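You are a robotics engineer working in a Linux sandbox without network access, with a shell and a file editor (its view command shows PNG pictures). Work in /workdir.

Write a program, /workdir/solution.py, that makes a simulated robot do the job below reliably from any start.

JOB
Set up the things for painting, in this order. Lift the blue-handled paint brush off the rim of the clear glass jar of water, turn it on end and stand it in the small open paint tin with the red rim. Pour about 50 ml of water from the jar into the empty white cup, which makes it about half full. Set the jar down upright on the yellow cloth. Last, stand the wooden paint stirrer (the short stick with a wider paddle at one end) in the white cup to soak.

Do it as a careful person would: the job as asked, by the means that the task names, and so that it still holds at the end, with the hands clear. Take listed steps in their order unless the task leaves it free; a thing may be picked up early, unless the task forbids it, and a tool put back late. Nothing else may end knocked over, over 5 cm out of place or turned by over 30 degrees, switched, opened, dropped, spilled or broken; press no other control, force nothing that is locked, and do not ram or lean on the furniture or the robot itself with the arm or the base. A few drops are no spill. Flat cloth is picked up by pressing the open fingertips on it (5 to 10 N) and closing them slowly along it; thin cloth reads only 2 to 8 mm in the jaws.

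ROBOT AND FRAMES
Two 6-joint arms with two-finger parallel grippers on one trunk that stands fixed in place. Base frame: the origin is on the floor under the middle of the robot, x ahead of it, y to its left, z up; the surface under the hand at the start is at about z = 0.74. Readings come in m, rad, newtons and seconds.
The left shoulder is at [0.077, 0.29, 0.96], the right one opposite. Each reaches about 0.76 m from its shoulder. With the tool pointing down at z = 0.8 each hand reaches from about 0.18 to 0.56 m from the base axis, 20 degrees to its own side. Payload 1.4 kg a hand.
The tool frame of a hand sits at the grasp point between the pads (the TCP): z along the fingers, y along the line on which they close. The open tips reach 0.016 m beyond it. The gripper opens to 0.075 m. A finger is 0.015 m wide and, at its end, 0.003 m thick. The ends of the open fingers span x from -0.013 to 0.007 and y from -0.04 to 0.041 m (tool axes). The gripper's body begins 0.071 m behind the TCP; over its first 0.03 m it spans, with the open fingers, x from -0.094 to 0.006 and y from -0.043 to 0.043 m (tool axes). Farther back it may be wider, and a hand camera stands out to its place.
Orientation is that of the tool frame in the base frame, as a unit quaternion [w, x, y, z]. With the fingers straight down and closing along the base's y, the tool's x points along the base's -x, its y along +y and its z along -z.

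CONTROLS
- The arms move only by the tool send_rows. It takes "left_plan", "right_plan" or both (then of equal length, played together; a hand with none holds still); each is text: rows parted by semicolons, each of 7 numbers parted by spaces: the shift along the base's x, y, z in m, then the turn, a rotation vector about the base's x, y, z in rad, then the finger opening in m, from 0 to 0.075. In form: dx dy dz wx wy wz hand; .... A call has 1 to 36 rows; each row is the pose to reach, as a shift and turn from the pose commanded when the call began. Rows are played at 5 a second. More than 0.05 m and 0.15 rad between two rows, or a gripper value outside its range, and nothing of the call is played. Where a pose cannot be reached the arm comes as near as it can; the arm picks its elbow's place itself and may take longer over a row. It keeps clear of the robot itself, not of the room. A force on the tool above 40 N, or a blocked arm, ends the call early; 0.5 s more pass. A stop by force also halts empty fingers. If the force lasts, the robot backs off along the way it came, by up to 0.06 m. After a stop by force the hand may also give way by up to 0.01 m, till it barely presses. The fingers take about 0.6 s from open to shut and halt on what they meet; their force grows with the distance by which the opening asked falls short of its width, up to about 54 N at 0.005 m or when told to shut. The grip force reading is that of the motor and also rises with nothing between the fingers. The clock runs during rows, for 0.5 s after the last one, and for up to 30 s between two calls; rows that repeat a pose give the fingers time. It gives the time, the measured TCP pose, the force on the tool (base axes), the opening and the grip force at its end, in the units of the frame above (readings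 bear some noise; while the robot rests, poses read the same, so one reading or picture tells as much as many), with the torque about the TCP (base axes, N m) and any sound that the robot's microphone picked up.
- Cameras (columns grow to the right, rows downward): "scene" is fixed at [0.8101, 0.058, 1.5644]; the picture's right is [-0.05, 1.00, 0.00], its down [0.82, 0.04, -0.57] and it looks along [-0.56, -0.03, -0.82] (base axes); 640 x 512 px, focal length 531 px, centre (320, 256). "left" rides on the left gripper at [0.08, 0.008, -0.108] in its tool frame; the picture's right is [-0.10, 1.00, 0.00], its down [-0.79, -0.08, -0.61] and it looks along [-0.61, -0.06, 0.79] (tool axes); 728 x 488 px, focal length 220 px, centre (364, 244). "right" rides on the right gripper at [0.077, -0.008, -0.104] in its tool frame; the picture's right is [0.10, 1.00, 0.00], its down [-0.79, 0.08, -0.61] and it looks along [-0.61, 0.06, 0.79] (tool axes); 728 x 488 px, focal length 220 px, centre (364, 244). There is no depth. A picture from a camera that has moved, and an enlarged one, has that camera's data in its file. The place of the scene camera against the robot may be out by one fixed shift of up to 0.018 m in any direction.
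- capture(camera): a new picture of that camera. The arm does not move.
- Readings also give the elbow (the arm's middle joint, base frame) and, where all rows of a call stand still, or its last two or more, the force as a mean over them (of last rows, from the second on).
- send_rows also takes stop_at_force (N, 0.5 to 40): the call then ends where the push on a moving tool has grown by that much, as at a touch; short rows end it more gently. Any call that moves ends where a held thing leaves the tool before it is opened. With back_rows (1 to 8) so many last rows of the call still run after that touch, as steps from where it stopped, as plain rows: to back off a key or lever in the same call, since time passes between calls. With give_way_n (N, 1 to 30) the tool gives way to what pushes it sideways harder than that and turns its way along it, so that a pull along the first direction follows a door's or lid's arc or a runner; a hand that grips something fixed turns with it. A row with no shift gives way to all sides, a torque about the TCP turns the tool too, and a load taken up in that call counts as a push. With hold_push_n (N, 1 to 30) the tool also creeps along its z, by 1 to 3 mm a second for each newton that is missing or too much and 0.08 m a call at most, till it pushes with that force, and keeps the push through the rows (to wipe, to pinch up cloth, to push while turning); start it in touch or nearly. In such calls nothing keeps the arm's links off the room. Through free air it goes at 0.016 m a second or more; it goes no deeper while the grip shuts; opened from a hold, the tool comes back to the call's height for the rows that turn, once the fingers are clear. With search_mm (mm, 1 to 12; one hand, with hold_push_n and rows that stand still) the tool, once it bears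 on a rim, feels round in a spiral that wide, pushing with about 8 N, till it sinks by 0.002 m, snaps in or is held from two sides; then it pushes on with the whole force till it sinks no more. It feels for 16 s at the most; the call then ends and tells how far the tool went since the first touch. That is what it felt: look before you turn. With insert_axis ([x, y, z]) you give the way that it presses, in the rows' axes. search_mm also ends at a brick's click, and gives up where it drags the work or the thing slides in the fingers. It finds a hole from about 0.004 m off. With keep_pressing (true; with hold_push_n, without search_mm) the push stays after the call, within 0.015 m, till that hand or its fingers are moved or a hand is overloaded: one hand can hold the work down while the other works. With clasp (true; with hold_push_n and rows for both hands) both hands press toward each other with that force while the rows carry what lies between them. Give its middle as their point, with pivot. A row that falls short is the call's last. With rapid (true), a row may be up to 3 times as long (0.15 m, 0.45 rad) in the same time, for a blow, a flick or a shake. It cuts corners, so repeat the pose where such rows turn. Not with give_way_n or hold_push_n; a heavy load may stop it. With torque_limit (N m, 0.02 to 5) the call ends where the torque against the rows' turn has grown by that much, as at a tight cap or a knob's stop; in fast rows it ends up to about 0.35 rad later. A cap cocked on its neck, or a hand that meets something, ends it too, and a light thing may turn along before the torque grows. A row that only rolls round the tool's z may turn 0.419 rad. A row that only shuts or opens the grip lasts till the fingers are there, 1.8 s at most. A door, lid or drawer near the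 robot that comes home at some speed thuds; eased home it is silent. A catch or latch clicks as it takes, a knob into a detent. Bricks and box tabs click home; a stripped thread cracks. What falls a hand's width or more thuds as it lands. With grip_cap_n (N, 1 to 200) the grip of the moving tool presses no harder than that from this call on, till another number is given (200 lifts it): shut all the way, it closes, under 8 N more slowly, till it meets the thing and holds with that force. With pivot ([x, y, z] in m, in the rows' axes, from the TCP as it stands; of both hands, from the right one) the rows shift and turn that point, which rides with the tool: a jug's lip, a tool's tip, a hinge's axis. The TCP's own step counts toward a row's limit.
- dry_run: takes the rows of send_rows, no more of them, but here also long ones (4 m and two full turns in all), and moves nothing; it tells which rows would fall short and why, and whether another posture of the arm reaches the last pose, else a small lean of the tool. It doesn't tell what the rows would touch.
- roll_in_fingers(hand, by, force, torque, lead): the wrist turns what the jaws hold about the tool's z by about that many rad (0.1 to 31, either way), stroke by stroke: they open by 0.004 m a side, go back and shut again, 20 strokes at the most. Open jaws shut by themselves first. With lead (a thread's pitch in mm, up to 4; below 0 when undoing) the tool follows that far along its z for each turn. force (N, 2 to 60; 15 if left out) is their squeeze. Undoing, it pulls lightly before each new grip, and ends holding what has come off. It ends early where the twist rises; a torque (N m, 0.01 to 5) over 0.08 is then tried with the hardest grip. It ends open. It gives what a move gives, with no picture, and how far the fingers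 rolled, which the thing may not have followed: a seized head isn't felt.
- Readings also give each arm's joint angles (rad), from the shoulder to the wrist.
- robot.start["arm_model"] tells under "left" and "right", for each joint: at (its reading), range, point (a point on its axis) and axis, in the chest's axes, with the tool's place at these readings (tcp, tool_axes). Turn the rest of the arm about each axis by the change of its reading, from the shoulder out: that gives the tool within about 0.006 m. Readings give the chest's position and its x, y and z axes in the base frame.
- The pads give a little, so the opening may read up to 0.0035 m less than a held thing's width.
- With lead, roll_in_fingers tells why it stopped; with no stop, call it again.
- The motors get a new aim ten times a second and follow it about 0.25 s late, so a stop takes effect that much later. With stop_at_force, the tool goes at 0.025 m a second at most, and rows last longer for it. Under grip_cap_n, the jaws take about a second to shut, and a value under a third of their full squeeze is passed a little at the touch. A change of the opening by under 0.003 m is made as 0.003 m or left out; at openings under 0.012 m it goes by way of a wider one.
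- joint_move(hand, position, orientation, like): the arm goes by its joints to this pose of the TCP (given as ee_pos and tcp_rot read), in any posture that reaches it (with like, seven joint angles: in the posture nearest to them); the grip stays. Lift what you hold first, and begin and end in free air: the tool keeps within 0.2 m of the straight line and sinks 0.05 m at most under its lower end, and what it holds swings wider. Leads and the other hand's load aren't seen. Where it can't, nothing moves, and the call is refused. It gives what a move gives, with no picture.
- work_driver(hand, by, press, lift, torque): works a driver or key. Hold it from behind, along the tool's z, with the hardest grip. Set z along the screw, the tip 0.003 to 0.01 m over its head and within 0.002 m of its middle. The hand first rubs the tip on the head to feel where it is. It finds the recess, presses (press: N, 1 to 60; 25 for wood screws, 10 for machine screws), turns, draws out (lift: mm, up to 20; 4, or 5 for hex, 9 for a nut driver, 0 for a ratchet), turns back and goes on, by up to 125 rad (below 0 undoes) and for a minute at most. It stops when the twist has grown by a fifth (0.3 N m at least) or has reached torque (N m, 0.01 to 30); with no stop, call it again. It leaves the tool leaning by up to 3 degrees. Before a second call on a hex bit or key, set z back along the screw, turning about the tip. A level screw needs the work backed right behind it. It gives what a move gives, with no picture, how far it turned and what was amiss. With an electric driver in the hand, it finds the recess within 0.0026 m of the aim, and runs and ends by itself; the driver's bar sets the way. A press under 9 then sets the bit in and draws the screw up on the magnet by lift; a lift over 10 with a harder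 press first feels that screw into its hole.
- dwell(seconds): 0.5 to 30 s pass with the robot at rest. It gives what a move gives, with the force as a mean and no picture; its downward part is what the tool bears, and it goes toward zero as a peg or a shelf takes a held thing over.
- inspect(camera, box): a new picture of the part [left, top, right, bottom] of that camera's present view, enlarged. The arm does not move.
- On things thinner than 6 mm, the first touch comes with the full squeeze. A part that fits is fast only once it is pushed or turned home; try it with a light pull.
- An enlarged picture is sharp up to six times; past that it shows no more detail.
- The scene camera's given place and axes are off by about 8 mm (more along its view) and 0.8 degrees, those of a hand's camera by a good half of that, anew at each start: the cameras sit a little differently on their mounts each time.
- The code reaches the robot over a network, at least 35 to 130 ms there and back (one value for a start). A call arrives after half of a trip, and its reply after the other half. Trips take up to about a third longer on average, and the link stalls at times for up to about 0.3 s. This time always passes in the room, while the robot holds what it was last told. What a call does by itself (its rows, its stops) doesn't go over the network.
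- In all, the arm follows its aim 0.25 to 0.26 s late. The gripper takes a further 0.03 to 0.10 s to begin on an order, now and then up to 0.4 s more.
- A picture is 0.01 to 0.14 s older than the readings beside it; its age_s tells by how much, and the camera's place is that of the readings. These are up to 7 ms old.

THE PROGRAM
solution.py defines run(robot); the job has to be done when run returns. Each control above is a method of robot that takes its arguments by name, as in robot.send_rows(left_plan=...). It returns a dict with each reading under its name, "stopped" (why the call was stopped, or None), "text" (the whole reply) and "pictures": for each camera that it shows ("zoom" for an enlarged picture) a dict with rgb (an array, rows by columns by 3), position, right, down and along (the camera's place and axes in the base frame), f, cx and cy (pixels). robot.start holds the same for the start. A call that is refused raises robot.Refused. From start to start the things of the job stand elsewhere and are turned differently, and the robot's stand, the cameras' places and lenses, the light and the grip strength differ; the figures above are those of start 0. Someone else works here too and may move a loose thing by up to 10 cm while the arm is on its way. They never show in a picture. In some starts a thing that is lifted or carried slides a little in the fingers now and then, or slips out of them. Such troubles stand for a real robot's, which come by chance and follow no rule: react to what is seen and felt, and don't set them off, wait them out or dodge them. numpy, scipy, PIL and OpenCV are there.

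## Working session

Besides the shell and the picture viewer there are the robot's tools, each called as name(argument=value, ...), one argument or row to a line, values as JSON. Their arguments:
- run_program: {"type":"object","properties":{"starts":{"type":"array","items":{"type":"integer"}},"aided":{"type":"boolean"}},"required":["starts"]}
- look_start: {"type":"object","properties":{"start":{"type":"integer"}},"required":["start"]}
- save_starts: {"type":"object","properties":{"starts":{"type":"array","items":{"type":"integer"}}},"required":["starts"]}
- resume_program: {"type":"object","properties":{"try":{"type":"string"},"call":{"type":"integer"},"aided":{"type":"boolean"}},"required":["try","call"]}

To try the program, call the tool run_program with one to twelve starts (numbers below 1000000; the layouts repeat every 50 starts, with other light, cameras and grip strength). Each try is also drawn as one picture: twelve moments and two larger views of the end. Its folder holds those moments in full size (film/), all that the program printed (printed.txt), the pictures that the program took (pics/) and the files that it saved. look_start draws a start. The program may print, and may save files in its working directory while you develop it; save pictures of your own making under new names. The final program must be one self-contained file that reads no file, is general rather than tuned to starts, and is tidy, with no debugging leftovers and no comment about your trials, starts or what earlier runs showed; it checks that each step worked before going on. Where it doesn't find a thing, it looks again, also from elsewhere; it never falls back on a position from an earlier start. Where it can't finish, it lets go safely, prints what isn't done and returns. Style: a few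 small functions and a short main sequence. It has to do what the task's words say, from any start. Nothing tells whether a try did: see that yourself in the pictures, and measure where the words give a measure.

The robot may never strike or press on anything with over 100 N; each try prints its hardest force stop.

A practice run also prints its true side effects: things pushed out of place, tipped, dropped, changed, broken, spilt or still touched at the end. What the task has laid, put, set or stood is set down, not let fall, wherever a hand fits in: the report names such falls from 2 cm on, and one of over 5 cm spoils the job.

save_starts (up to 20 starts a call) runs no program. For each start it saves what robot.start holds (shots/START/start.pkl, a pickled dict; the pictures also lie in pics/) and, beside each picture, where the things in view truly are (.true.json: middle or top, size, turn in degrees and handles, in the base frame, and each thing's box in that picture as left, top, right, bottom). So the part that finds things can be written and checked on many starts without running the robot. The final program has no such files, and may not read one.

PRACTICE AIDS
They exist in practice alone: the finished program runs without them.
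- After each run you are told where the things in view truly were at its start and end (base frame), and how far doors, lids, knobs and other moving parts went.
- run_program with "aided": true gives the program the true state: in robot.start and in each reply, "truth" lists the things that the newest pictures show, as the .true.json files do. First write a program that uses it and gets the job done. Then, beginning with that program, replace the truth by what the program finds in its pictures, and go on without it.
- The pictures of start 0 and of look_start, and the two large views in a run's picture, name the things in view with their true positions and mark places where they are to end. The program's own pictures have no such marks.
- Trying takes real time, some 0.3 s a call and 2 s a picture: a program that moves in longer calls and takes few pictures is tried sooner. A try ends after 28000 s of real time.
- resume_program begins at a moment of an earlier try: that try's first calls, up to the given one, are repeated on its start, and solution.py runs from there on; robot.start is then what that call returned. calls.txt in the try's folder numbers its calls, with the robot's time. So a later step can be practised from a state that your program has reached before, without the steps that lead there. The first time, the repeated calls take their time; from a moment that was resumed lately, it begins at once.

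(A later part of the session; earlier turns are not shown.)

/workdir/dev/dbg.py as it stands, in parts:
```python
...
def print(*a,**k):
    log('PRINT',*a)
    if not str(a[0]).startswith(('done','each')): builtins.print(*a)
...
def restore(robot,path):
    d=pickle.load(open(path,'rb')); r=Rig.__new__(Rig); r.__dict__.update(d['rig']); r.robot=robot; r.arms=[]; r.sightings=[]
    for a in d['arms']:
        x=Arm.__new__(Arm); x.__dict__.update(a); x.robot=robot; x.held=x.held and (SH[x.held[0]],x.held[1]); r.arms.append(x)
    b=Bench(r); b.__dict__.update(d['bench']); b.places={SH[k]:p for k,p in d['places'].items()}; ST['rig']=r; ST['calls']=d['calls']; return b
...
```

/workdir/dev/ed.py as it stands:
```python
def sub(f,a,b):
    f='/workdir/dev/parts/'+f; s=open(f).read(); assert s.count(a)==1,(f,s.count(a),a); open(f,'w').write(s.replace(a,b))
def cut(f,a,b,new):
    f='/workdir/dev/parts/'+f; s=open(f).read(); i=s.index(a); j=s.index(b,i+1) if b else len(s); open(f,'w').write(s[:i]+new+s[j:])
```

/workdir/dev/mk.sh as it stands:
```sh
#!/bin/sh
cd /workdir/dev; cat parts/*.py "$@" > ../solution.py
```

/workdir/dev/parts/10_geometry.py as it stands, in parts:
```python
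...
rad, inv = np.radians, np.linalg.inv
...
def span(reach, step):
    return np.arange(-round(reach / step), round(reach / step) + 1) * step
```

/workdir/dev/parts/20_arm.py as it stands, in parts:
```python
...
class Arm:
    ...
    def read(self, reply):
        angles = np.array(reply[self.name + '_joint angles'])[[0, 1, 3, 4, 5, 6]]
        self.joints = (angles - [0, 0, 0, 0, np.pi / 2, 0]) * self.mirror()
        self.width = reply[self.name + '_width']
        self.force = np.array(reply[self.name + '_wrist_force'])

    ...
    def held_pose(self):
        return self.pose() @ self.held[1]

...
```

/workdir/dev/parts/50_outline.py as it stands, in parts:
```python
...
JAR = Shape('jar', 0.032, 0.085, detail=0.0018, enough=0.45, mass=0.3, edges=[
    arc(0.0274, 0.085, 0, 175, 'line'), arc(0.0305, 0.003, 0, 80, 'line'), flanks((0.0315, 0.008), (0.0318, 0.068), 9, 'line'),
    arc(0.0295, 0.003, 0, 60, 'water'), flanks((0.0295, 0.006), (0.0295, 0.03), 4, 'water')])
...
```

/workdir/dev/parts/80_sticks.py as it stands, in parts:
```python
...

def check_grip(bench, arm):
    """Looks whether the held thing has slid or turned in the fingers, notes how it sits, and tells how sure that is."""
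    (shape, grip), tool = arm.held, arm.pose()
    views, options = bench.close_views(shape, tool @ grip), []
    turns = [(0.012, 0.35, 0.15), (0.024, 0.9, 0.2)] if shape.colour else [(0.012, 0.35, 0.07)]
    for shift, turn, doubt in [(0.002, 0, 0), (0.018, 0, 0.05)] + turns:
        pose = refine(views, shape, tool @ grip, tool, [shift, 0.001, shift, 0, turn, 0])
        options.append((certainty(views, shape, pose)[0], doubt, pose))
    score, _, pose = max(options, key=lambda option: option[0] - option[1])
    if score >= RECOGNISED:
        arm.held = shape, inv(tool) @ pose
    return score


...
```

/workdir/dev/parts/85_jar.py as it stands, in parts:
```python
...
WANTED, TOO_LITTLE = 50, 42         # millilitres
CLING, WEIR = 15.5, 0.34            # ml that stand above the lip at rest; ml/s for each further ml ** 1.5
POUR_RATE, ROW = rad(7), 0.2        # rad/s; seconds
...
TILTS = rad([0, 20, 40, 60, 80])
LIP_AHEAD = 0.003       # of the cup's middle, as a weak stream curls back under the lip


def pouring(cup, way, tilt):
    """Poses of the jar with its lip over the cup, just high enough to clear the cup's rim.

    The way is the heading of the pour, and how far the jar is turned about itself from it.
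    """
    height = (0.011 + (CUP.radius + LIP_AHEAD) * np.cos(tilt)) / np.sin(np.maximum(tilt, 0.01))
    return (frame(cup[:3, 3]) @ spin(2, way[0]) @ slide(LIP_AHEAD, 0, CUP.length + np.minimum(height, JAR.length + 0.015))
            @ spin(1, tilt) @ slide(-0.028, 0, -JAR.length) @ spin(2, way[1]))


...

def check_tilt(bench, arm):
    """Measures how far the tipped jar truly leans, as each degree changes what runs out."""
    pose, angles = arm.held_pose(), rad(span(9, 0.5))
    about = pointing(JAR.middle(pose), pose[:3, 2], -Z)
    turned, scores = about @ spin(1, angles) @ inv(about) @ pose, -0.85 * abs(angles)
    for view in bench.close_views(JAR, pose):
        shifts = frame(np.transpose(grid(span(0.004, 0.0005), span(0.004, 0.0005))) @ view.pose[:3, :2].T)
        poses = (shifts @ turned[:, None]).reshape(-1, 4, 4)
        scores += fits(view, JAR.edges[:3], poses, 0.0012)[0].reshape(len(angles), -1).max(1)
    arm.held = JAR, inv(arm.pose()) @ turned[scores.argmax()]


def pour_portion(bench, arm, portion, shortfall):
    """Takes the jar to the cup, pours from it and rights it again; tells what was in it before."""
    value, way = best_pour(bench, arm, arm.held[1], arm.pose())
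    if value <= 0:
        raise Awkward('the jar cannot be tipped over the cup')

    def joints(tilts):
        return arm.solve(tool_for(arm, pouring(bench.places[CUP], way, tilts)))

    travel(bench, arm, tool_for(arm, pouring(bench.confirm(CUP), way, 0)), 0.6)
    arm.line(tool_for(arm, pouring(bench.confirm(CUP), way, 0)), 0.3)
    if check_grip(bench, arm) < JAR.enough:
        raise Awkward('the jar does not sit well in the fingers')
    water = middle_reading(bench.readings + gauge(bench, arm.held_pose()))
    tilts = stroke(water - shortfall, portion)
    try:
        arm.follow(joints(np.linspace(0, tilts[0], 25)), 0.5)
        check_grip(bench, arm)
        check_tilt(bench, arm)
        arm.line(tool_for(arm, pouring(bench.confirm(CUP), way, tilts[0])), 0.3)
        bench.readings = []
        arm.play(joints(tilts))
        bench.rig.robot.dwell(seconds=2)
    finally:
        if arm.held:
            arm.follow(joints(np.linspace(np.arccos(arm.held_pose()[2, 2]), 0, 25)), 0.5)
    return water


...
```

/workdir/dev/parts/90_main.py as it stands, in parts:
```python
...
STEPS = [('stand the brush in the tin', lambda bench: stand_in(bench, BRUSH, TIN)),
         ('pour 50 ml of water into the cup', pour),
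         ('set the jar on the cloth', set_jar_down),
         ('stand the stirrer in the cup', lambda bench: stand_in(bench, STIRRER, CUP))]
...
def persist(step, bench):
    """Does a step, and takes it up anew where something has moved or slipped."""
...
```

```bash
cd /workdir/runs && grep -nE "holding|LIP|stroke|PRINT|STOPPED|grip #|fit jar" 026_start66/log.txt | sed -n 1,60p | cut -c1-170
```

```text
15:88 fit jar v55 0.83/2.5 (s81/8 l85/9 r92/8) d [-1.1 -1.8 0. ] 0 tilt 0 err [0.9 1.3 0.5] 0 0.74
35:162 grip #109 w8.2 (3s)
36:163 CHECKPOINT holding brush 110 361MB
48:192 grip #133 w16.2 (6s)
49:194 grip #134 w34.2 (3s)
54:201 PRINT done: stand the brush in the tin
56:201 fit jar v102 0.83/2.9 (s82/10 l82/9 r88/10) d [0.4 0.7 0. ] 0 tilt 0 err [1.3 2. 0.5] 0 0.74
57:201 PRINT each gauge [133.3 39.2 134. 42. 134.6 55.7]
60:216 fit jar v111 0.60/1.7 (s0/0 l83/9 r53/8) d [-2.1 1. 0. ] 0 tilt 0 err [-0.8 3. 0.5] 0 0.74
62:221 fit jar v114 0.46/2.0 (s72/1 l82/9 r34/10) d [4.3 -3.3 0. ] 0 tilt 0 err [3.5 -0.3 0.5] 0 0.74
64:229 grip #168 w63.4 (5s)
66:231 PRINT the right arm was held up (it fell short); trying again
72:241 fit jar v126 0.34/1.9 (s31/3 l34/7 r35/9) d [1.9 2. -1.1] 0 tilt 3 err [-6.5 -3.5 1.5] 3 0.799
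73:241 fit jar v126 0.43/1.7 (s28/2 l44/6 r46/9) d [6.1 18.6 4.3] 15 tilt 14 err [-5.3 2.1 5.6] 3 0.799
74:241 PRINT each gauge [56. 1.4 64.2 27.6 117.6 38.1]
75:241 PRINT each stroke water 133.5 tilts 48.6 71.0 rows 25
76:251 LIP 29 rows tilt 47.0 61 est [6.2 -1.8 46.6] true [-3.7 -8.6 45.5]
77:251 fit jar v132 0.56/1.8 (s55/6 l73/3 r56/9) d [-0.4 -2.5 2.3] 0 tilt 47 err [-5.4 4.1 3.4] 61 0.778
78:251 fit jar v132 0.57/2.1 (s68/7 l57/4 r49/10) d [1.9 -6.8 -3.4] 11 tilt 57 err [-0.5 5.1 -8. ] 61 0.778
80:255 LIP 4 rows tilt 48.7 62 est [3.6 -1. 42.9] true [1. -6.2 39. ]
81:261 LIP 26 rows tilt 44.0 57 est [0.6 -1.8 44.4] true [-0.9 -7.4 41.2]
82:271 PRINT each gauge [46.5 9.7 46.5 17. 86.1 8.8]
83:271 PRINT each cup level 46.5 score 0.38 v141
84:271 PRINT cup None jar 133.53787552968961 87.06036841431882
87:271 PRINT done: pour 50 ml of water into the cup
88:271 PRINT the jar cannot be brought to the cloth; trying again
90:280 fit jar v147 0.45/1.9 (s41/6 l56/4 r47/9) d [0.6 -1.3 -0.7] 0 tilt 2 err [-2.4 4.8 4.2] 14 0.776
91:280 fit jar v147 0.58/2.1 (s77/7 l86/4 r42/10) d [-8.3 -3.3 -5.5] 18 tilt 17 err [1.6 6.1 -2.4] 14 0.776
94:292 grip #217 w71.4 (8s)
95:293 grip #218 w75.0 (5s)
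96:301 fit jar v150 0.51/2.5 (s49/10 l65/7 r47/8) d [2.6 -8.9 0. ] 0 tilt 1 err [2.8 2.4 -0.5] 1 0.74
97:301 PRINT each gauge [54. 14.7 151.1 9.9 127.1 26.9]
100:311 fit jar v159 0.62/2.8 (s50/10 l77/10 r46/8) d [-1.4 -0.9 0. ] 0 tilt 0 err [2.1 1.8 -0.5] 1 0.74
102:314 fit jar v162 0.62/2.7 (s52/10 l74/10 r53/7) d [0.3 0.2 0. ] 0 tilt 0 err [2.4 2.1 -0.5] 1 0.74
104:320 grip #240 w63.6 (4s)
105:322 CHECKPOINT holding jar 241 361MB
108:334 fit jar v168 0.72/1.7 (s67/4 l75/8 r72/5) d [1.2 1.2 2.4] 0 tilt 1 err [0.1 -0.4 1.1] 2 0.779
109:334 fit jar v168 0.72/1.7 (s66/4 l75/8 r71/5) d [2.4 1.3 2.6] 1 tilt 1 err [0.9 -0.5 1.2] 2 0.779
110:334 PRINT each cloth 22 0
113:344 grip #258 w71.6 (4s)
114:345 grip #259 w74.5 (3s)
115:352 fit jar v174 0.67/3.0 (s63/10 l71/10 r77/10) d [2.8 4.9 0. ] 0 tilt 0 err [2.8 4.6 -0.5] 0 0.741
116:352 PRINT each cloth 23 0
119:352 PRINT done: set the jar on the cloth
131:369 grip #284 w20.6 (2s)
133:374 grip #288 w6.5 (4s)
134:376 CHECKPOINT holding stirrer 289 361MB
146:401 grip #311 w14.7 (7s)
147:402 grip #312 w33.6 (7s)
152:414 PRINT done: stand the stirrer in the cup
```

```bash
cd /workdir/dev && python - <<'EOF'
from ed import *
sub('80_sticks.py','''def check_grip(bench, arm):
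''','''def check_grip(bench, arm, turning=True):
''')
sub('80_sticks.py','''[(0.002, 0, 0), (0.018, 0, 0.05)] + turns:''','''[(0.002, 0, 0), (0.022, 0, 0.05)] + (turns if turning else []):''')
sub('85_jar.py','''np.minimum(height, JAR.length + 0.015))''','''np.minimum(height, JAR.length + 0.035))''')
sub('85_jar.py','''    pose, angles = arm.held_pose(), rad(span(9, 0.5))
''','''    check_grip(bench, arm, turning=False)
    pose, angles = arm.held_pose(), rad(span(9, 0.5))
''')
sub('85_jar.py','''-0.85 * abs(angles)''','''-0.6 * abs(angles) - 0.02 * (abs(angles) > 0.001)''')
sub('85_jar.py','''        check_grip(bench, arm)
        check_tilt(bench, arm)
''','''        check_tilt(bench, arm)
''')
sub('85_jar.py','''    if check_grip(bench, arm) < JAR.enough:
''','''    if check_grip(bench, arm) < JAR.enough or inv(arm.held[1])[2, 3] > SHOULDER:
''')
sub('85_jar.py','''LIP_AHEAD = 0.003       # of the cup's middle, as a weak stream curls back under the lip
''','''LIP_AHEAD = 0.003       # of the cup's middle, as a weak stream curls back under the lip
SHOULDER = 0.062        # gripped higher up than this, the jar is held where it narrows
''')
sub('85_jar.py','''with its lip over the cup, just high enough to clear the cup's rim.''','''with its lip over the cup, high enough to clear the cup's rim.''')
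EOF
cat fake.py | head -50; (timeout 550 python fake.py 'range(0,20)' > f0.txt 2>&1 &); timeout 550 python fake.py 'range(20,40)' > f1.txt 2>&1; sleep 10; cat f0.txt f1.txt | cut -c1-200
```

```text
# offline planner test on the saved layouts
exec(open('/workdir/dev/lib.py').read())
class R: pass
def world(s):
    r=R(); r.start=pickle.load(open(f'/workdir/shots/{s}/start.pkl','rb')); rig=Rig(r); T=truth(s); b=Bench(rig)
    for a in rig.arms:
        a.joints=PARK*a.mirror()
        def follow(path,speed=1,a=a):
            assert np.isfinite(path).all(); a.joints=path[-1]; a.last=path
        a.follow=follow
    for sh in (CUP,TIN,JAR): b.places[sh]=frame(T[NAMES[sh.name]]['centre'][:2]+[BENCH])
    c=T['paint brush']; b.places[BRUSH]=lying(BRUSH,c['centre'],rad(c['yaw']))
    c=T['paint stirrer']; b.places[STIRRER]=lying(STIRRER,c['centre'],rad(c['yaw']))
    if b.places[BRUSH][1,2]<0: b.places[BRUSH]=lying(BRUSH,T['paint brush']['centre'],rad(T['paint brush']['yaw']+180))
    near=np.full(PLAN.shape[:2],1.0)
    for n,t in T.items():
        if n not in NAMES.values() and 'size' in t:
            L=apply(inv(frame(t['centre'])@spin(2,rad(t['yaw']))),PLAN); near=np.minimum(near,np.hypot(*[np.maximum(abs(L[...,k])-t['size'][k]/2,0) for k in(0,1)]))
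    b.clutter=near
    c=T['yellow duster']['centre']; P=PLAN[::10,::10]; ins=0.1-np.linalg.norm((P-c)[...,:2],axis=-1); b.cloth=P[ins>.048],ins[ins>.048]
    return b
def go(b,a,goal):
    travel(b,a,goal); return room(b,a,a.last,a.opening,a.held).min()*1e3
def stick(b,st,ve):
    pre=''; val,a,g=best_stick_grasp(b,st,ve)
    if val<0.008:
        a,g,rest=best_shift(b,st,ve); a.opening=0.034; pre='SHIFT(%.0f)%s %.0f '%(val*1e3,a.name[0],merit(b,a,approach(g),0.034,spare=[st]).min()*1e3); go(b,a,backed(g,0.08)); a.held=st,inv(g)@b.places.pop(st); a.joints=a.solve(raised(g,0.04))
        pre+='(%.0f) '%go(b,a,tool_for(a,raised(rest,0.04))); a.held=None; b.places[st]=rest; go(b,a,a.links(PARK*a.mirror())[-1]); val,a,g=best_stick_grasp(b,st,ve)
    a.opening=0.034; m=merit(b,a,approach(g),0.034,spare=[st]).min()
    r1=go(b,a,backed(g,0.08)); a.held=st,inv(g)@b.places.pop(st); a.joints=a.solve(raised(g,0.04))
    v,P=best_stance(b,a,*a.held,ve); r2=go(b,a,tool_for(a,raised(P[0],0.01))); t=tool_for(a,P[-1]); a.joints=a.solve(backed(t,0.07)); a.held=None
    b.places[st]=P[-1]; r3=go(b,a,a.links(PARK*a.mirror())[-1])
    return pre+f"{a.name[0]} r{np.degrees(np.arcsin(g[2,1])):.0f} sl{np.degrees(np.arccos(-g[2,2])):.0f} {m*1e3:.0f}/{v*1e3:.0f} ({min(r1,r2,r3):.0f})"
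def jar(b):
    a,g=best_jar_grasp(b); a.opening=OPEN; m=merit(b,a,approach(g),OPEN,spare=[JAR]).min(); hd=np.degrees(np.arctan2(g[1,2],g[0,2]))
    r1=go(b,a,backed(g,0.08)); a.held=JAR,inv(g)@b.places.pop(JAR); a.joints=a.solve(raised(g,0.04))
    v,h=best_pour(b,a,a.held[1],a.pose()); r2=go(b,a,tool_for(a,pouring(b.places[CUP],h,0)))
    w,p=best_on_cloth(b,a,a.held[1],a.pose()); r3=go(b,a,tool_for(a,raised(p,0.04))); a.joints=a.solve(backed(tool_for(a,p),0.07)); a.held=None; b.places[JAR]=p
    r4=go(b,a,a.links(PARK*a.mirror())[-1])
    return f"{a.name[0]} dn{np.degrees(np.arcsin(-g[2,2])):.0f}{'f' if g[2,0]>0 else ''} hd{hd:.0f},{np.degrees(h[0]):.0f},{np.degrees(h[1]):.0f} {m*1e3:.0f}/{v*1e3:.0f}/{w*1e3:.0f} ({min(r1,r2,r3,r4):.0f})"
if __name__=='__main__':
  for s in eval(sys.argv[1]):
    t=time.time(); out=[]
    try:
        b=world(s); out.append(stick(b,BRUSH,TIN)); out.append(jar(b))
        p=b.places[STIRRER]; out.append(stick(b,STIRRER,CUP))
        m=frame(STIRRER.middle(p)); b.places[STIRRER]=m@spin(2,np.pi)@inv(m)@p; out.append(stick(b,STIRRER,CUP))
    except (Trouble,Retry,KeyError) as e: out.append('!! '+repr(e))
    print(s,' | '.join(out),'%.0fs'%(time.time()-t),flush=True)
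0 l r0 sl21 23/25 (28) | r dn37 hd30,330,0 25/25/25 (21) | r r-0 sl0 21/22 (27) | SHIFT(6)r 22 (30) l r0 sl10 14/12 (23) 9s
1 l r0 sl21 23/25 (28) | l dn37 hd-90,240,0 25/15/25 (21) | r r-0 sl0 21/22 (27) | r r-0 sl0 21/22 (27) 10s
2 l r0 sl21 23/21 (28) | r dn55 hd90,315,0 25/22/25 (18) | SHIFT(7)r 20 (22) r r-0 sl0 21/22 (27) | r r-0 sl0 21/24 (27) 6s
3 l r0 sl21 23/23 (25) | r dn45 hd-15,315,0 25/22/21 (19) | SHIFT(4)r 19 (42) l r0 sl10 21/23 (27) | l r10 sl14 19/17 (27) 9s
4 l r0 sl31 22/24 (28) | r dn37 hd45,315,0 25/25/16 (21) | r r-0 sl0 21/22 (27) | r r0 sl10 21/21 (27) 7s
5 l r0 sl21 23/23 (28) | r dn45 hd75,315,0 22/25/25 (19) | r r-0 sl10 21/21 (27) | r r-0 sl0 21/22 (27) 7s
6 l r0 sl21 23/25 (28) | r dn45 hd15,315,0 25/20/21 (19) | r r-0 sl0 21/22 (27) | r r20 sl20 17/7 (27) 6s
7 l r0 sl21 23/22 (28) | r dn37 hd45,315,0 25/25/25 (21) | r r-0 sl0 21/22 (27) | r r-0 sl0 21/22 (27) 6s
8 l r0 sl21 23/25 (28) | l dn37 hd-30,45,0 15/11/25 (21) | r r0 sl10 21/22 (27) | r r-0 sl0 21/22 (27) 6s
9 l r0 sl31 22/25 (28) | r dn37 hd45,105,0 25/24/16 (21) | r r0 sl10 21/22 (27) | r r-0 sl0 21/22 (27) 7s
10 l r0 sl21 23/24 (25) | r dn37 hd45,315,0 25/25/25 (21) | r r-0 sl10 21/19 (27) | r r0 sl10 21/23 (27) 8s
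11 l r0 sl21 23/25 (28) | r dn37 hd45,315,0 25/24/25 (21) | r r0 sl10 21/23 (27) | r r-0 sl10 21/24 (27) 5s
12 l r0 sl21 23/21 (21) | r dn45 hd-15,315,0 25/22/21 (19) | r r-0 sl0 21/22 (27) | r r-0 sl0 21/22 (27) 8s
13 l r0 sl21 23/24 (28) | l dn45 hd-75,45,-30 25/10/25 (19) | r r-0 sl0 21/22 (27) | r r0 sl10 21/23 (27) 7s
14 l r0 sl31 22/25 (25) | r dn37 hd45,300,0 25/24/25 (21) | r r-0 sl0 21/22 (27) | r r0 sl10 21/22 (27) 5s
15 l r0 sl21 23/23 (28) | l dn45 hd30,45,-30 25/10/25 (19) | r r-0 sl10 21/24 (27) | r r0 sl10 21/23 (27) 4s
16 l r0 sl21 23/25 (28) | l dn45 hd30,45,0 15/14/25 (19) | r r0 sl10 21/23 (27) | l r0 sl10 21/20 (27) 5s
17 l r0 sl21 23/24 (28) | r dn37 hd45,300,0 25/25/25 (21) | r r-0 sl0 21/22 (27) | r r-0 sl0 21/22 (27) 4s
18 l r0 sl21 23/25 (28) | r dn37 hd45,315,0 25/25/25 (21) | r r-0 sl0 21/22 (27) | r r-0 sl0 21/22 (27) 5s
19 l r0 sl31 22/25 (28) | l dn45 hd-15,45,0 25/17/25 (19) | r r-0 sl0 21/22 (27) | r r0 sl10 21/23 (27) 6s
20 l r0 sl21 23/23 (28) | r dn55 hd105,315,0 25/24/25 (18) | r r0 sl10 21/21 (9) | SHIFT(-17)r 21 (9) r r-0 sl0 21/22 (27) 9s
21 l r0 sl21 23/25 (28) | r dn37 hd60,330,0 25/25/25 (21) | r r-0 sl0 21/21 (27) | r r0 sl10 21/23 (27) 9s
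22 l r0 sl21 23/25 (28) | r dn37 hd60,75,0 25/25/25 (21) | r r-20 sl20 15/11 (27) | r r10 sl14 19/15 (27) 9s
23 l r0 sl11 24/25 (28) | l dn37 hd-30,45,0 25/13/25 (21) | r r-0 sl0 21/22 (27) | r r0 sl10 21/22 (27) 6s
24 l r0 sl31 22/23 (28) | r dn37 hd45,90,0 25/25/25 (21) | SHIFT(2)r 19 (22) l r0 sl20 20/21 (23) | r r10 sl10 18/21 (24) 13s
25 l r0 sl21 23/23 (28) | l dn45 hd45,45,-30 24/10/25 (19) | r r0 sl10 21/23 (27) | r r-0 sl0 21/22 (27) 7s
26 l r0 sl21 23/22 (23) | r dn37 hd15,105,0 25/22/25 (21) | r r0 sl10 21/21 (27) | r r-0 sl0 21/22 (27) 5s
27 l r0 sl21 23/25 (28) | l dn37 hd0,30,0 25/22/25 (21) | r r-0 sl0 21/22 (27) | r r-0 sl0 21/24 (27) 5s
28 l r0 sl21 23/25 (28) | r dn37 hd45,315,0 25/25/25 (21) | r r-0 sl10 16/14 (27) | r r0 sl10 21/23 (27) 7s
29 l r0 sl21 23/23 (28) | r dn31 hd30,300,0 13/10/13 (23) | r r10 sl14 19/15 (26) | r r10 sl10 19/22 (27) 5s
30 l r0 sl21 23/22 (26) | r dn31 hd45,315,0 13/19/8 (23) | r r-0 sl10 21/21 (27) | r r0 sl0 18/8 (27) 6s
31 l r0 sl21 23/24 (24) | l dn37 hd-75,30,0 25/25/25 (21) | l r10 sl14 18/7 (23) | r r-0 sl0 21/22 (27) 9s
32 l r0 sl21 23/22 (28) | r dn37 hd45,315,0 25/25/25 (21) | r r-0 sl0 21/22 (27) | r r-10 sl10 19/21 (27) 8s
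33 l r0 sl21 23/24 (28) | l dn37 hd30,240,0 25/16/25 (21) | r r-0 sl0 21/22 (27) | r r0 sl10 21/21 (27) 5s
34 l r0 sl11 24/25 (28) | l dn45 hd30,240,30 25/10/25 (19) | r r0 sl10 21/23 (27) | l r0 sl20 20/14 (24) 4s
35 l r0 sl21 23/25 (28) | l dn45 hd15,30,-30 25/10/25 (19) | r r0 sl10 21/16 (27) | r r-0 sl0 21/22 (27) 6s
36 l r0 sl31 22/25 (27) | r dn37 hd60,90,0 25/25/25 (21) | SHIFT(-1)r 19 (17) r r-0 sl0 19/21 (27) | r r0 sl10 19/24 (17) 7s
37 l r0 sl21 23/23 (28) | r dn31 hd30,105,-30 13/9/13 (23) | r r-10 sl14 17/16 (18) | r r10 sl10 19/23 (27) 4s
38 l r0 sl21 23/24 (28) | r dn37 hd30,315,0 25/20/25 (21) | r r0 sl10 21/18 (27) | r r-10 sl10 19/21 (27) 5s
39 l r0 sl21 23/24 (28) | l dn37 hd-105,240,0 25/15/25 (21) | r r0 sl10 21/22 (27) | r r-0 sl10 21/23 (27) 5s
```

```bash
cd /workdir/dev && cat > x_slid.py <<'EOF'


def experiment(robot):
    b=restore(robot,'/workdir/runs/040_start107/ck175.pkl'); ST['bench']=b
    for a in b.rig.arms: a.read(robot.start)
    persist(STEPS[1][1],b); persist(STEPS[2][1],b); print('ok')
EOF
./mk.sh dbg.py x_slid.py
```

```text
(no output)
```

resume_program(
  try="040_start107",
  call=175,
  aided=true,
)

```text
start 107: the program ran to its end; ended at 356 s after 109 calls; force stops 0; side effects: none; picture: runs/041_start107/film.png
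truly, at the start (base frame, m): paint brush middle [0.406, 0.021, 0.83], turned -90.0 degrees; paint pot middle [0.395, 0.218, 0.763], turned 33.0 degrees; water jar middle [0.405, 0.02, 0.782], turned -90.0 degrees; mixing cup middle [0.426, -0.149, 0.77], turned 69.0 degrees; yellow duster middle [0.623, 0.056, 0.74], its own corners [[0.523, 0.16, 0.741], [0.517, -0.038, 0.741], [0.716, -0.044, 0.742], [0.722, 0.153, 0.741]], 100% lying open; paint stirrer middle [0.302, -0.256, 0.744], turned 103.0 degrees; model skip middle [0.53, -0.095, 0.763], turned 0.0 degrees; spare floor panel middle [0.545, 0.35, 0.744], turned -90.0 degrees; spare wheel middle [0.52, -0.345, 0.751], turned -90.0 degrees; model timber middle [0.585, -0.238, 0.747], turned -85.0 degrees; model timber middle [0.61, -0.175, 0.747], turned -104.0 degrees
truly, at the end (base frame, m): paint brush middle [0.406, 0.229, 0.823], turned -124.0 degrees; paint pot middle [0.396, 0.218, 0.763], turned 33.0 degrees; water jar middle [0.626, 0.059, 0.783], turned -106.0 degrees; mixing cup middle [0.426, -0.149, 0.77], turned 68.0 degrees; yellow duster middle [0.623, 0.056, 0.74], its own corners [[0.523, 0.16, 0.741], [0.517, -0.038, 0.741], [0.716, -0.044, 0.742], [0.722, 0.153, 0.741]], 100% lying open; paint stirrer middle [0.302, -0.256, 0.744], turned 103.0 degrees; near cab door middle [0.225, -0.645, 0.899], turned to 0.0 degrees (shut 0.0, open 80.0); far cab door middle [0.399, -0.645, 0.899], turned to 0.0 degrees (shut 0.0, open 80.0); spare wheel middle [0.52, -0.345, 0.751], turned -90.0 degrees; spare floor panel middle [0.545, 0.35, 0.744], turned -90.0 degrees; model truck middle [0.312, -0.857, 0.885], turned -90.0 degrees; green battery middle [0.53, -0.45, 0.75], turned -86.0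 degrees
truly, parts that move: near cab door turns from 0 (shut) to 80 (open) degrees: 0 at the start, 0 to 0 on the way, 0 at the end; far cab door turns from 0 (shut) to 80 (open) degrees: 0 at the start, 0 to 0 on the way, 0 at the end; truck front wheels turns from 0 (shut) to 360 (open) degrees: -0 at the start, -0 to -0 on the way, -0 at the end; charger start button slides from 0 (shut) to 2 (open) mm: -0 at the start, -0 to -0 on the way, -0 at the end
the jar does not sit well in the fingers; trying again
the cup holds about 55 ml
ok
```

```bash
cd /workdir/runs && for d in 03[6-8]_start* 04[01]_start*; do echo -n "$(echo $d | sed 's/_start/:/')=$(grep -ho 'holds about [0-9]*' $d/log.txt | awk '{printf "%s,",$3}')$(grep -h 'PRINT cup ' $d/log.txt | awk '{printf "%.0f,",$4}') "; done; echo; cd /workdir/dev; ./mk.sh dbg.py; grep -c "def experiment" ../solution.py
```

```text
036:50=51, 036:51=49, 036:52=53, 036:86=50, 036:87=51, 036:88=51, 036:89=52, 037:53=53, 037:54=53, 037:55=54, 037:56=54, 037:57=52, 037:58=51, 037:59=48, 038:110=49, 038:111=51, 038:112=53, 038:113=56, 038:114=52, 038:115=53, 038:116=53, 038:117=55, 040:100=50, 040:101=58, 040:102=54, 040:103=56, 040:104=57, 040:105=54, 040:106=54, 040:107=72, 041:107=55, 
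0
```

```bash
cd /workdir/dev && python - <<'EOF'
from ed import *
sub('85_jar.py','CLING, WEIR = 15.5, 0.34            #','CLING, WEIR = 14.0, 0.34            #')
EOF
./mk.sh dbg.py; grep -n "^CLING" ../solution.py
```

```text
1324:CLING, WEIR = 14.0, 0.34            # ml that stand above the lip at rest; ml/s for each further ml ** 1.5
```

run_program(
  starts=[108,109,118,119,120,121,122,123],
  aided=true,
)

```text
start 108: the program ran to its end; ended at 409 s after 313 calls; force stops 0; side effects: none; picture: runs/042_start108/film.png
truly, at the start (base frame, m): paint brush middle [0.456, 0.121, 0.83], turned -90.0 degrees; paint pot middle [0.393, 0.256, 0.763], turned -140.0 degrees; water jar middle [0.455, 0.12, 0.782], turned -90.0 degrees; mixing cup middle [0.459, 0.035, 0.77], turned 131.0 degrees; yellow duster middle [0.673, 0.156, 0.74], its own corners [[0.573, 0.26, 0.741], [0.567, 0.062, 0.741], [0.766, 0.056, 0.742], [0.772, 0.253, 0.741]], 100% lying open; paint stirrer middle [0.373, -0.167, 0.744], turned -19.0 degrees; model skip middle [0.58, 0.005, 0.763], turned 0.0 degrees; spare wheel middle [0.57, -0.245, 0.751], turned -90.0 degrees
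truly, at the end (base frame, m): paint brush middle [0.379, 0.231, 0.806], turned 57.0 degrees; paint pot middle [0.399, 0.26, 0.763], turned -143.0 degrees; water jar middle [0.664, 0.165, 0.783], turned -15.0 degrees; mixing cup middle [0.462, 0.036, 0.77], turned 129.0 degrees; yellow duster middle [0.673, 0.156, 0.74], its own corners [[0.573, 0.26, 0.741], [0.567, 0.062, 0.741], [0.766, 0.056, 0.742], [0.772, 0.253, 0.741]], 100% lying open; paint stirrer middle [0.478, 0.028, 0.797], turned 154.0 degrees; near cab door middle [0.275, -0.545, 0.899], turned to 0.0 degrees (shut 0.0, open 80.0); far cab door middle [0.449, -0.545, 0.899], turned to 0.0 degrees (shut 0.0, open 80.0); model truck middle [0.362, -0.757, 0.885], turned -90.0 degrees; truck front wheels middle [0.362, -0.565, 0.783], turned to -0.0 degrees (shut 0.0, open 360.0)
truly, parts that move: far cab door turns from 0 (shut) to 80 (open) degrees: 0 at the start, 0 to 0 on the way, 0 at the end; truck front wheels turns from 0 (shut) to 360 (open) degrees: -0 at the start, -0 to -0 on the way, -0 at the end; near cab door turns from 0 (shut) to 80 (open) degrees: 0 at the start, 0 to 0 on the way, 0 at the end; charger start button slides from 0 (shut) to 2 (open) mm: -0 at the start, -0 to -0 on the way, -0 at the end
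the cup holds about 48 ml

start 109: the program ran to its end; ended at 421 s after 347 calls; force stops 0; side effects: none; picture: runs/042_start109/film.png
truly, at the start (base frame, m): paint brush middle [0.406, 0.121, 0.83], turned -90.0 degrees; paint pot middle [0.301, 0.324, 0.763], turned 46.0 degrees; water jar middle [0.405, 0.12, 0.782], turned -90.0 degrees; mixing cup middle [0.412, -0.067, 0.77], turned 156.0 degrees; yellow duster middle [0.623, 0.156, 0.74], its own corners [[0.523, 0.26, 0.741], [0.517, 0.062, 0.741], [0.716, 0.056, 0.742], [0.722, 0.253, 0.741]], 100% lying open; paint stirrer middle [0.292, -0.122, 0.744], turned 87.0 degrees; stray screw middle [0.482, -0.057, 0.742], turned -106.0 degrees; model skip middle [0.53, 0.005, 0.763], turned 0.0 degrees; spare wheel middle [0.52, -0.245, 0.751], turned -90.0 degrees; model timber middle [0.585, -0.138, 0.747], turned -85.0 degrees; model timber middle [0.61, -0.075, 0.747], turned -104.0 degrees; model timber middle [0.6, -0.16, 0.747], turned -86.0 degrees
truly, at the end (base frame, m): paint brush middle [0.307, 0.342, 0.823], turned -106.0 degrees; paint pot middle [0.302, 0.326, 0.763], turned 46.0 degrees; water jar middle [0.627, 0.171, 0.783], turned -160.0 degrees; mixing cup middle [0.414, -0.068, 0.77], turned 156.0 degrees; yellow duster middle [0.623, 0.156, 0.74], its own corners [[0.523, 0.26, 0.741], [0.517, 0.062, 0.741], [0.716, 0.056, 0.742], [0.722, 0.253, 0.741]], 100% lying open; paint stirrer middle [0.425, -0.081, 0.797], turned 132.0 degrees; near cab door middle [0.225, -0.545, 0.899], turned to 0.0 degrees (shut 0.0, open 80.0); far cab door middle [0.399, -0.545, 0.899], turned to 0.0 degrees (shut 0.0, open 80.0); model truck middle [0.312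, -0.757, 0.885], turned -90.0 degrees; stray screw middle [0.48, 0.355, 0.742], turned -35.0 degrees; spare wheel middle [0.52, -0.245, 0.751], turned -90.0 degrees; green battery middle [0.53, -0.35, 0.75], turned -86.0 degrees; stray screw middle [0.491, -0.181, 0.742], turned 20.0 degrees
truly, parts that move: truck front wheels turns from 0 (shut) to 360 (open) degrees: -0 at the start, -0 to -0 on the way, -0 at the end; far cab door turns from 0 (shut) to 80 (open) degrees: 0 at the start, 0 to 0 on the way, 0 at the end; near cab door turns from 0 (shut) to 80 (open) degrees: 0 at the start, 0 to 0 on the way, 0 at the end
the cup holds about 49 ml
the right arm cannot reach that far; trying again
the jar cannot be brought to the cloth; trying again

start 118: the program ran to its end; ended at 365 s after 303 calls; force stops 0; side effects: none; picture: runs/042_start118/film.png
truly, at the start (base frame, m): paint brush middle [0.406, 0.071, 0.83], turned -90.0 degrees; paint pot middle [0.372, 0.238, 0.763], turned 131.0 degrees; water jar middle [0.405, 0.07, 0.782], turned -90.0 degrees; mixing cup middle [0.422, -0.066, 0.77], turned 176.0 degrees; yellow duster middle [0.623, 0.106, 0.74], its own corners [[0.523, 0.21, 0.741], [0.517, 0.012, 0.741], [0.716, 0.006, 0.742], [0.722, 0.203, 0.741]], 100% lying open; paint stirrer middle [0.397, -0.238, 0.744], turned 106.0 degrees; model skip middle [0.53, -0.045, 0.763], turned 0.0 degrees; stray screw middle [0.48, 0.305, 0.742], turned -35.0 degrees; spare floor panel middle [0.545, 0.4, 0.744], turned -90.0 degrees; loading ramp middle [0.52, 0.627, 0.746], turned -90.0 degrees; spare wheel middle [0.52, -0.295, 0.751], turned -90.0 degrees; model timber middle [0.585, -0.188, 0.747], turned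 -85.0 degrees; model timber middle [0.61, -0.125, 0.747], turned -104.0 degrees
truly, at the end (base frame, m): paint brush middle [0.387, 0.246, 0.823], turned -139.0 degrees; paint pot middle [0.374, 0.239, 0.763], turned 132.0 degrees; water jar middle [0.599, 0.078, 0.783], turned -120.0 degrees; mixing cup middle [0.423, -0.066, 0.77], turned 176.0 degrees; yellow duster middle [0.623, 0.106, 0.74], its own corners [[0.523, 0.21, 0.741], [0.517, 0.012, 0.741], [0.716, 0.006, 0.742], [0.722, 0.203, 0.741]], 100% lying open; paint stirrer middle [0.44, -0.069, 0.798], turned 164.0 degrees; near cab door middle [0.225, -0.595, 0.899], turned to 0.0 degrees (shut 0.0, open 80.0); far cab door middle [0.399, -0.595, 0.899], turned to 0.0 degrees (shut 0.0, open 80.0); stray screw middle [0.48, 0.305, 0.742], turned -35.0 degrees; model truck middle [0.312, -0.807, 0.885], turned -90.0 degrees; truck front wheels middle [0.312, -0.615, 0.783], turned to -0.0 degrees (shut 0.0, open 360.0); spare wheel middle [0.52, -0.295, 0.751], turned -90.0 degrees; green battery middle [0.53, -0.4, 0.75], turned -86.0 degrees; spare floor panel middle [0.545, 0.4, 0.744], turned -90.0 degrees
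truly, parts that move: near cab door turns from 0 (shut) to 80 (open) degrees: 0 at the start, 0 to 0 on the way, 0 at the end; far cab door turns from 0 (shut) to 80 (open) degrees: 0 at the start, 0 to 0 on the way, 0 at the end; truck front wheels turns from 0 (shut) to 360 (open) degrees: -0 at the start, -0 to -0 on the way, -0 at the end
the cup holds about 48 ml

start 119: the program ran to its end; ended at 376 s after 296 calls; force stops 0; side effects: none; picture: runs/042_start119/film.png
truly, at the start (base frame, m): paint brush middle [0.406, 0.121, 0.83], turned -90.0 degrees; paint pot middle [0.299, 0.277, 0.763], turned 123.0 degrees; water jar middle [0.405, 0.12, 0.782], turned -90.0 degrees; mixing cup middle [0.423, 0.019, 0.77], turned -108.0 degrees; yellow duster middle [0.623, 0.156, 0.74], its own corners [[0.523, 0.26, 0.741], [0.517, 0.062, 0.741], [0.716, 0.056, 0.742], [0.722, 0.253, 0.741]], 100% lying open; paint stirrer middle [0.303, -0.163, 0.744], turned -127.0 degrees; model skip middle [0.53, 0.005, 0.763], turned 0.0 degrees; spare wheel middle [0.52, -0.245, 0.751], turned -90.0 degrees; model timber middle [0.585, -0.138, 0.747], turned -85.0 degrees; model timber middle [0.6, -0.16, 0.747], turned -86.0 degrees; model timber middle [0.61, -0.075, 0.747], turned -104.0 degrees
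truly, at the end (base frame, m): paint brush middle [0.305, 0.291, 0.823], turned -107.0 degrees; paint pot middle [0.299, 0.277, 0.763], turned 123.0 degrees; water jar middle [0.61, 0.144, 0.783], turned 0.0 degrees; mixing cup middle [0.424, 0.02, 0.77], turned -108.0 degrees; yellow duster middle [0.623, 0.156, 0.74], its own corners [[0.523, 0.26, 0.741], [0.517, 0.062, 0.741], [0.716, 0.056, 0.742], [0.722, 0.253, 0.741]], 100% lying open; paint stirrer middle [0.426, 0.037, 0.798], turned -95.0 degrees; near cab door middle [0.225, -0.545, 0.899], turned to 0.0 degrees (shut 0.0, open 80.0); far cab door middle [0.399, -0.545, 0.899], turned to 0.0 degrees (shut 0.0, open 80.0); model truck middle [0.312, -0.757, 0.885], turned -90.0 degrees; truck front wheels middle [0.312, -0.565, 0.783], turned to -0.0 degrees (shut 0.0, open 360.0); spare wheel middle [0.52, -0.245, 0.751], turned -90.0 degrees; green battery middle [0.53, -0.35, 0.75], turned -86.0 degrees
truly, parts that move: near cab door turns from 0 (shut) to 80 (open) degrees: 0 at the start, 0 to 0 on the way, 0 at the end; far cab door turns from 0 (shut) to 80 (open) degrees: 0 at the start, 0 to 0 on the way, 0 at the end; truck front wheels turns from 0 (shut) to 360 (open) degrees: -0 at the start, -0 to -0 on the way, -0 at the end
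the cup holds about 49 ml

start 120: the program ran to its end; ended at 389 s after 317 calls; force stops 0; side effects: none; picture: runs/042_start120/film.png
truly, at the start (base frame, m): paint brush middle [0.356, 0.021, 0.83], turned -90.0 degrees; paint pot middle [0.322, 0.175, 0.763], turned -33.0 degrees; water jar middle [0.355, 0.02, 0.782], turned -90.0 degrees; mixing cup middle [0.374, -0.061, 0.77], turned 81.0 degrees; yellow duster middle [0.573, 0.056, 0.74], its own corners [[0.473, 0.16, 0.741], [0.467, -0.038, 0.741], [0.666, -0.044, 0.742], [0.672, 0.153, 0.741]], 100% lying open; paint stirrer middle [0.214, -0.222, 0.744], turned 151.0 degrees; stray screw middle [0.432, -0.157, 0.742], turned -106.0 degrees; model skip middle [0.48, -0.095, 0.763], turned 0.0 degrees; model timber middle [0.535, -0.238, 0.747], turned -85.0 degrees; model timber middle [0.56, -0.175, 0.747], turned -104.0 degrees; spare wheel middle [0.47, -0.345, 0.751], turned -90.0 degrees; model timber middle [0.55, -0.26, 0.747], turned -86.0 degrees; cup of nuts middle [0.605, -0.085, 0.77], turned -90.0 degrees; spare floor panel middle [0.495, 0.35, 0.744], turned -90.0 degrees; model pallet middle [0.575, -0.355, 0.745], turned -99.0 degrees; green battery middle [0.48, -0.45, 0.75], turned -86.0 degrees
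truly, at the end (base frame, m): paint brush middle [0.32, 0.206, 0.805], turned -84.0 degrees; paint pot middle [0.323, 0.172, 0.763], turned -34.0 degrees; water jar middle [0.56, 0.059, 0.783], turned 176.0 degrees; mixing cup middle [0.311, -0.073, 0.77], turned 78.0 degrees; yellow duster middle [0.573, 0.056, 0.74], its own corners [[0.473, 0.16, 0.741], [0.467, -0.038, 0.741], [0.666, -0.044, 0.742], [0.672, 0.153, 0.741]], 100% lying open; paint stirrer middle [0.301, -0.059, 0.798], turned -64.0 degrees; stray screw middle [0.43, 0.255, 0.742], turned -35.0 degrees; far cab door middle [0.349, -0.645, 0.899], turned to 0.0 degrees (shut 0.0, open 80.0); spare wheel middle [0.47, -0.345, 0.751], turned -90.0 degrees; spare floor panel middle [0.495, 0.35, 0.744], turned -90.0 degrees; stray screw middle [0.432, -0.157, 0.742], turned -106.0 degrees; green battery middle [0.48, -0.45, 0.75], turned -86.0 degrees; model timber middle [0.535, -0.238, 0.747], turned -85.0 degrees; model truck middle [0.262, -0.857, 0.885], turned -90.0 degrees
truly, parts that move: far cab door turns from 0 (shut) to 80 (open) degrees: 0 at the start, 0 to 0 on the way, 0 at the end; near cab door turns from 0 (shut) to 80 (open) degrees: 0 at the start, 0 to 0 on the way, 0 at the end
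the cup is not where it was; trying again
the cup holds about 50 ml
the stirrer has turned in the fingers; trying again

start 121: the program ran to its end; ended at 376 s after 296 calls; force stops 0; side effects: none; picture: runs/042_start121/film.png
truly, at the start (base frame, m): paint brush middle [0.356, 0.071, 0.83], turned -90.0 degrees; paint pot middle [0.322, 0.309, 0.763], turned 75.0 degrees; water jar middle [0.355, 0.07, 0.782], turned -90.0 degrees; mixing cup middle [0.369, -0.07, 0.77], turned -45.0 degrees; yellow duster middle [0.573, 0.106, 0.74], its own corners [[0.473, 0.21, 0.741], [0.467, 0.012, 0.741], [0.666, 0.006, 0.742], [0.672, 0.203, 0.741]], 100% lying open; paint stirrer middle [0.271, -0.242, 0.744], turned 111.0 degrees; stray screw middle [0.43, 0.305, 0.742], turned -35.0 degrees; model skip middle [0.48, -0.045, 0.763], turned 0.0 degrees; spare wheel middle [0.47, -0.295, 0.751], turned -90.0 degrees; model timber middle [0.535, -0.188, 0.747], turned -85.0 degrees; model timber middle [0.56, -0.125, 0.747], turned -104.0 degrees; spare floor panel middle [0.495, 0.4, 0.744], turned -90.0 degrees; model timber middle [0.55, -0.21, 0.747], turned -86.0 degrees; cup of nuts middle [0.605, -0.035, 0.77], turned -90.0 degrees
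truly, at the end (base frame, m): paint brush middle [0.326, 0.327, 0.823], turned -104.0 degrees; paint pot middle [0.322, 0.31, 0.763], turned 75.0 degrees; water jar middle [0.575, 0.109, 0.783], turned -137.0 degrees; mixing cup middle [0.374, -0.069, 0.77], turned -43.0 degrees; yellow duster middle [0.573, 0.106, 0.74], its own corners [[0.473, 0.21, 0.741], [0.467, 0.012, 0.741], [0.666, 0.006, 0.742], [0.672, 0.203, 0.741]], 100% lying open; paint stirrer middle [0.373, -0.052, 0.798], turned -85.0 degrees; near cab door middle [0.175, -0.595, 0.899], turned to 0.0 degrees (shut 0.0, open 80.0); far cab door middle [0.349, -0.595, 0.899], turned to 0.0 degrees (shut 0.0, open 80.0); stray screw middle [0.43, 0.305, 0.742], turned -35.0 degrees; spare wheel middle [0.47, -0.295, 0.751], turned -90.0 degrees; model truck middle [0.262, -0.807, 0.885], turned -90.0 degrees; green battery middle [0.48, -0.4, 0.75], turned -86.0 degrees; truck front wheels middle [0.262, -0.615, 0.783], turned to -0.0 degrees (shut 0.0, open 360.0); spare floor panel middle [0.495, 0.4, 0.744], turned -90.0 degrees; stray screw middle [0.432, -0.107, 0.742], turned -106.0 degrees
truly, parts that move: near cab door turns from 0 (shut) to 80 (open) degrees: 0 at the start, 0 to 0 on the way, 0 at the end; far cab door turns from 0 (shut) to 80 (open) degrees: 0 at the start, 0 to 0 on the way, 0 at the end; truck front wheels turns from 0 (shut) to 360 (open) degrees: -0 at the start, -0 to -0 on the way, -0 at the end
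the cup holds about 45 ml

start 122: the program ran to its end; ended at 421 s after 330 calls; force stops 0; side effects: none; picture: runs/042_start122/film.png
truly, at the start (base frame, m): paint brush middle [0.406, 0.071, 0.83], turned -90.0 degrees; paint pot middle [0.447, 0.215, 0.763], turned -28.0 degrees; water jar middle [0.405, 0.07, 0.782], turned -90.0 degrees; mixing cup middle [0.389, -0.175, 0.77], turned -75.0 degrees; yellow duster middle [0.623, 0.106, 0.74], its own corners [[0.523, 0.21, 0.741], [0.517, 0.012, 0.741], [0.716, 0.006, 0.742], [0.722, 0.203, 0.741]], 100% lying open; paint stirrer middle [0.282, -0.214, 0.744], turned -131.0 degrees; spare wheel middle [0.52, -0.295, 0.751], turned -90.0 degrees; model skip middle [0.53, -0.045, 0.763], turned 0.0 degrees; model timber middle [0.585, -0.188, 0.747], turned -85.0 degrees; model timber middle [0.6, -0.21, 0.747], turned -86.0 degrees; model timber middle [0.61, -0.125, 0.747], turned -104.0 degrees; green battery middle [0.53, -0.4, 0.75], turned -86.0 degrees; near cab door middle [0.225, -0.595, 0.899], turned to 0.0 degrees (shut 0.0, open 80.0); spare floor panel middle [0.545, 0.4, 0.744], turned -90.0 degrees
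truly, at the end (base frame, m): paint brush middle [0.451, 0.193, 0.823], turned 115.0 degrees; paint pot middle [0.448, 0.208, 0.763], turned -24.0 degrees; water jar middle [0.606, 0.096, 0.783], turned -135.0 degrees; mixing cup middle [0.387, -0.179, 0.77], turned -74.0 degrees; yellow duster middle [0.623, 0.106, 0.74], its own corners [[0.523, 0.21, 0.741], [0.517, 0.012, 0.741], [0.716, 0.006, 0.742], [0.722, 0.203, 0.741]], 100% lying open; paint stirrer middle [0.4, -0.19, 0.798], turned 136.0 degrees; near cab door middle [0.225, -0.595, 0.899], turned to 0.0 degrees (shut 0.0, open 80.0); far cab door middle [0.399, -0.595, 0.899], turned to 0.0 degrees (shut 0.0, open 80.0); model truck middle [0.312, -0.807, 0.885], turned -90.0 degrees; stray screw middle [0.491, -0.231, 0.742], turned 20.0 degrees; truck front wheels middle [0.312, -0.615, 0.783], turned to -0.0 degrees (shut 0.0, open 360.0); spare wheel middle [0.52, -0.295, 0.751], turned -90.0 degrees; green battery middle [0.53, -0.4, 0.75], turned -86.0 degrees; spare floor panel middle [0.545, 0.4, 0.744], turned -90.0 degrees
truly, parts that move: near cab door turns from 0 (shut) to 80 (open) degrees: 0 at the start, 0 to 0 on the way, 0 at the end; far cab door turns from 0 (shut) to 80 (open) degrees: 0 at the start, 0 to 0 on the way, 0 at the end; truck front wheels turns from 0 (shut) to 360 (open) degrees: -0 at the start, -0 to -0 on the way, -0 at the end
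the cup holds about 47 ml
the fingers missed the stirrer; trying again

start 123: the program ran to its end; ended at 354 s after 301 calls; force stops 0; side effects: none; picture: runs/042_start123/film.png
truly, at the start (base frame, m): paint brush middle [0.456, 0.121, 0.83], turned -90.0 degrees; paint pot middle [0.494, 0.252, 0.763], turned 75.0 degrees; water jar middle [0.455, 0.12, 0.782], turned -90.0 degrees; mixing cup middle [0.439, 0.025, 0.77], turned 151.0 degrees; yellow duster middle [0.673, 0.156, 0.74], its own corners [[0.573, 0.26, 0.741], [0.567, 0.062, 0.741], [0.766, 0.056, 0.742], [0.772, 0.253, 0.741]], 100% lying open; paint stirrer middle [0.347, -0.139, 0.744], turned -138.0 degrees; model skip middle [0.58, 0.005, 0.763], turned 0.0 degrees; spare wheel middle [0.57, -0.245, 0.751], turned -90.0 degrees
truly, at the end (base frame, m): paint brush middle [0.509, 0.263, 0.823], turned -136.0 degrees; paint pot middle [0.496, 0.253, 0.763], turned 74.0 degrees; water jar middle [0.664, 0.172, 0.783], turned -60.0 degrees; mixing cup middle [0.439, 0.025, 0.77], turned 151.0 degrees; yellow duster middle [0.673, 0.156, 0.74], its own corners [[0.573, 0.26, 0.741], [0.567, 0.062, 0.741], [0.766, 0.056, 0.742], [0.772, 0.253, 0.741]], 100% lying open; paint stirrer middle [0.44, 0.042, 0.798], turned -96.0 degrees; near cab door middle [0.275, -0.545, 0.899], turned to 0.0 degrees (shut 0.0, open 80.0); far cab door middle [0.449, -0.545, 0.899], turned to 0.0 degrees (shut 0.0, open 80.0); model truck middle [0.362, -0.757, 0.885], turned -90.0 degrees; truck front wheels middle [0.362, -0.565, 0.783], turned to -0.0 degrees (shut 0.0, open 360.0)
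truly, parts that move: far cab door turns from 0 (shut) to 80 (open) degrees: 0 at the start, 0 to 0 on the way, 0 at the end; truck front wheels turns from 0 (shut) to 360 (open) degrees: -0 at the start, -0 to -0 on the way, -0 at the end; near cab door turns from 0 (shut) to 80 (open) degrees: 0 at the start, 0 to 0 on the way, 0 at the end; charger start button slides from 0 (shut) to 2 (open) mm: -0 at the start, -0 to -0 on the way, -0 at the end
the cup holds about 50 ml
```

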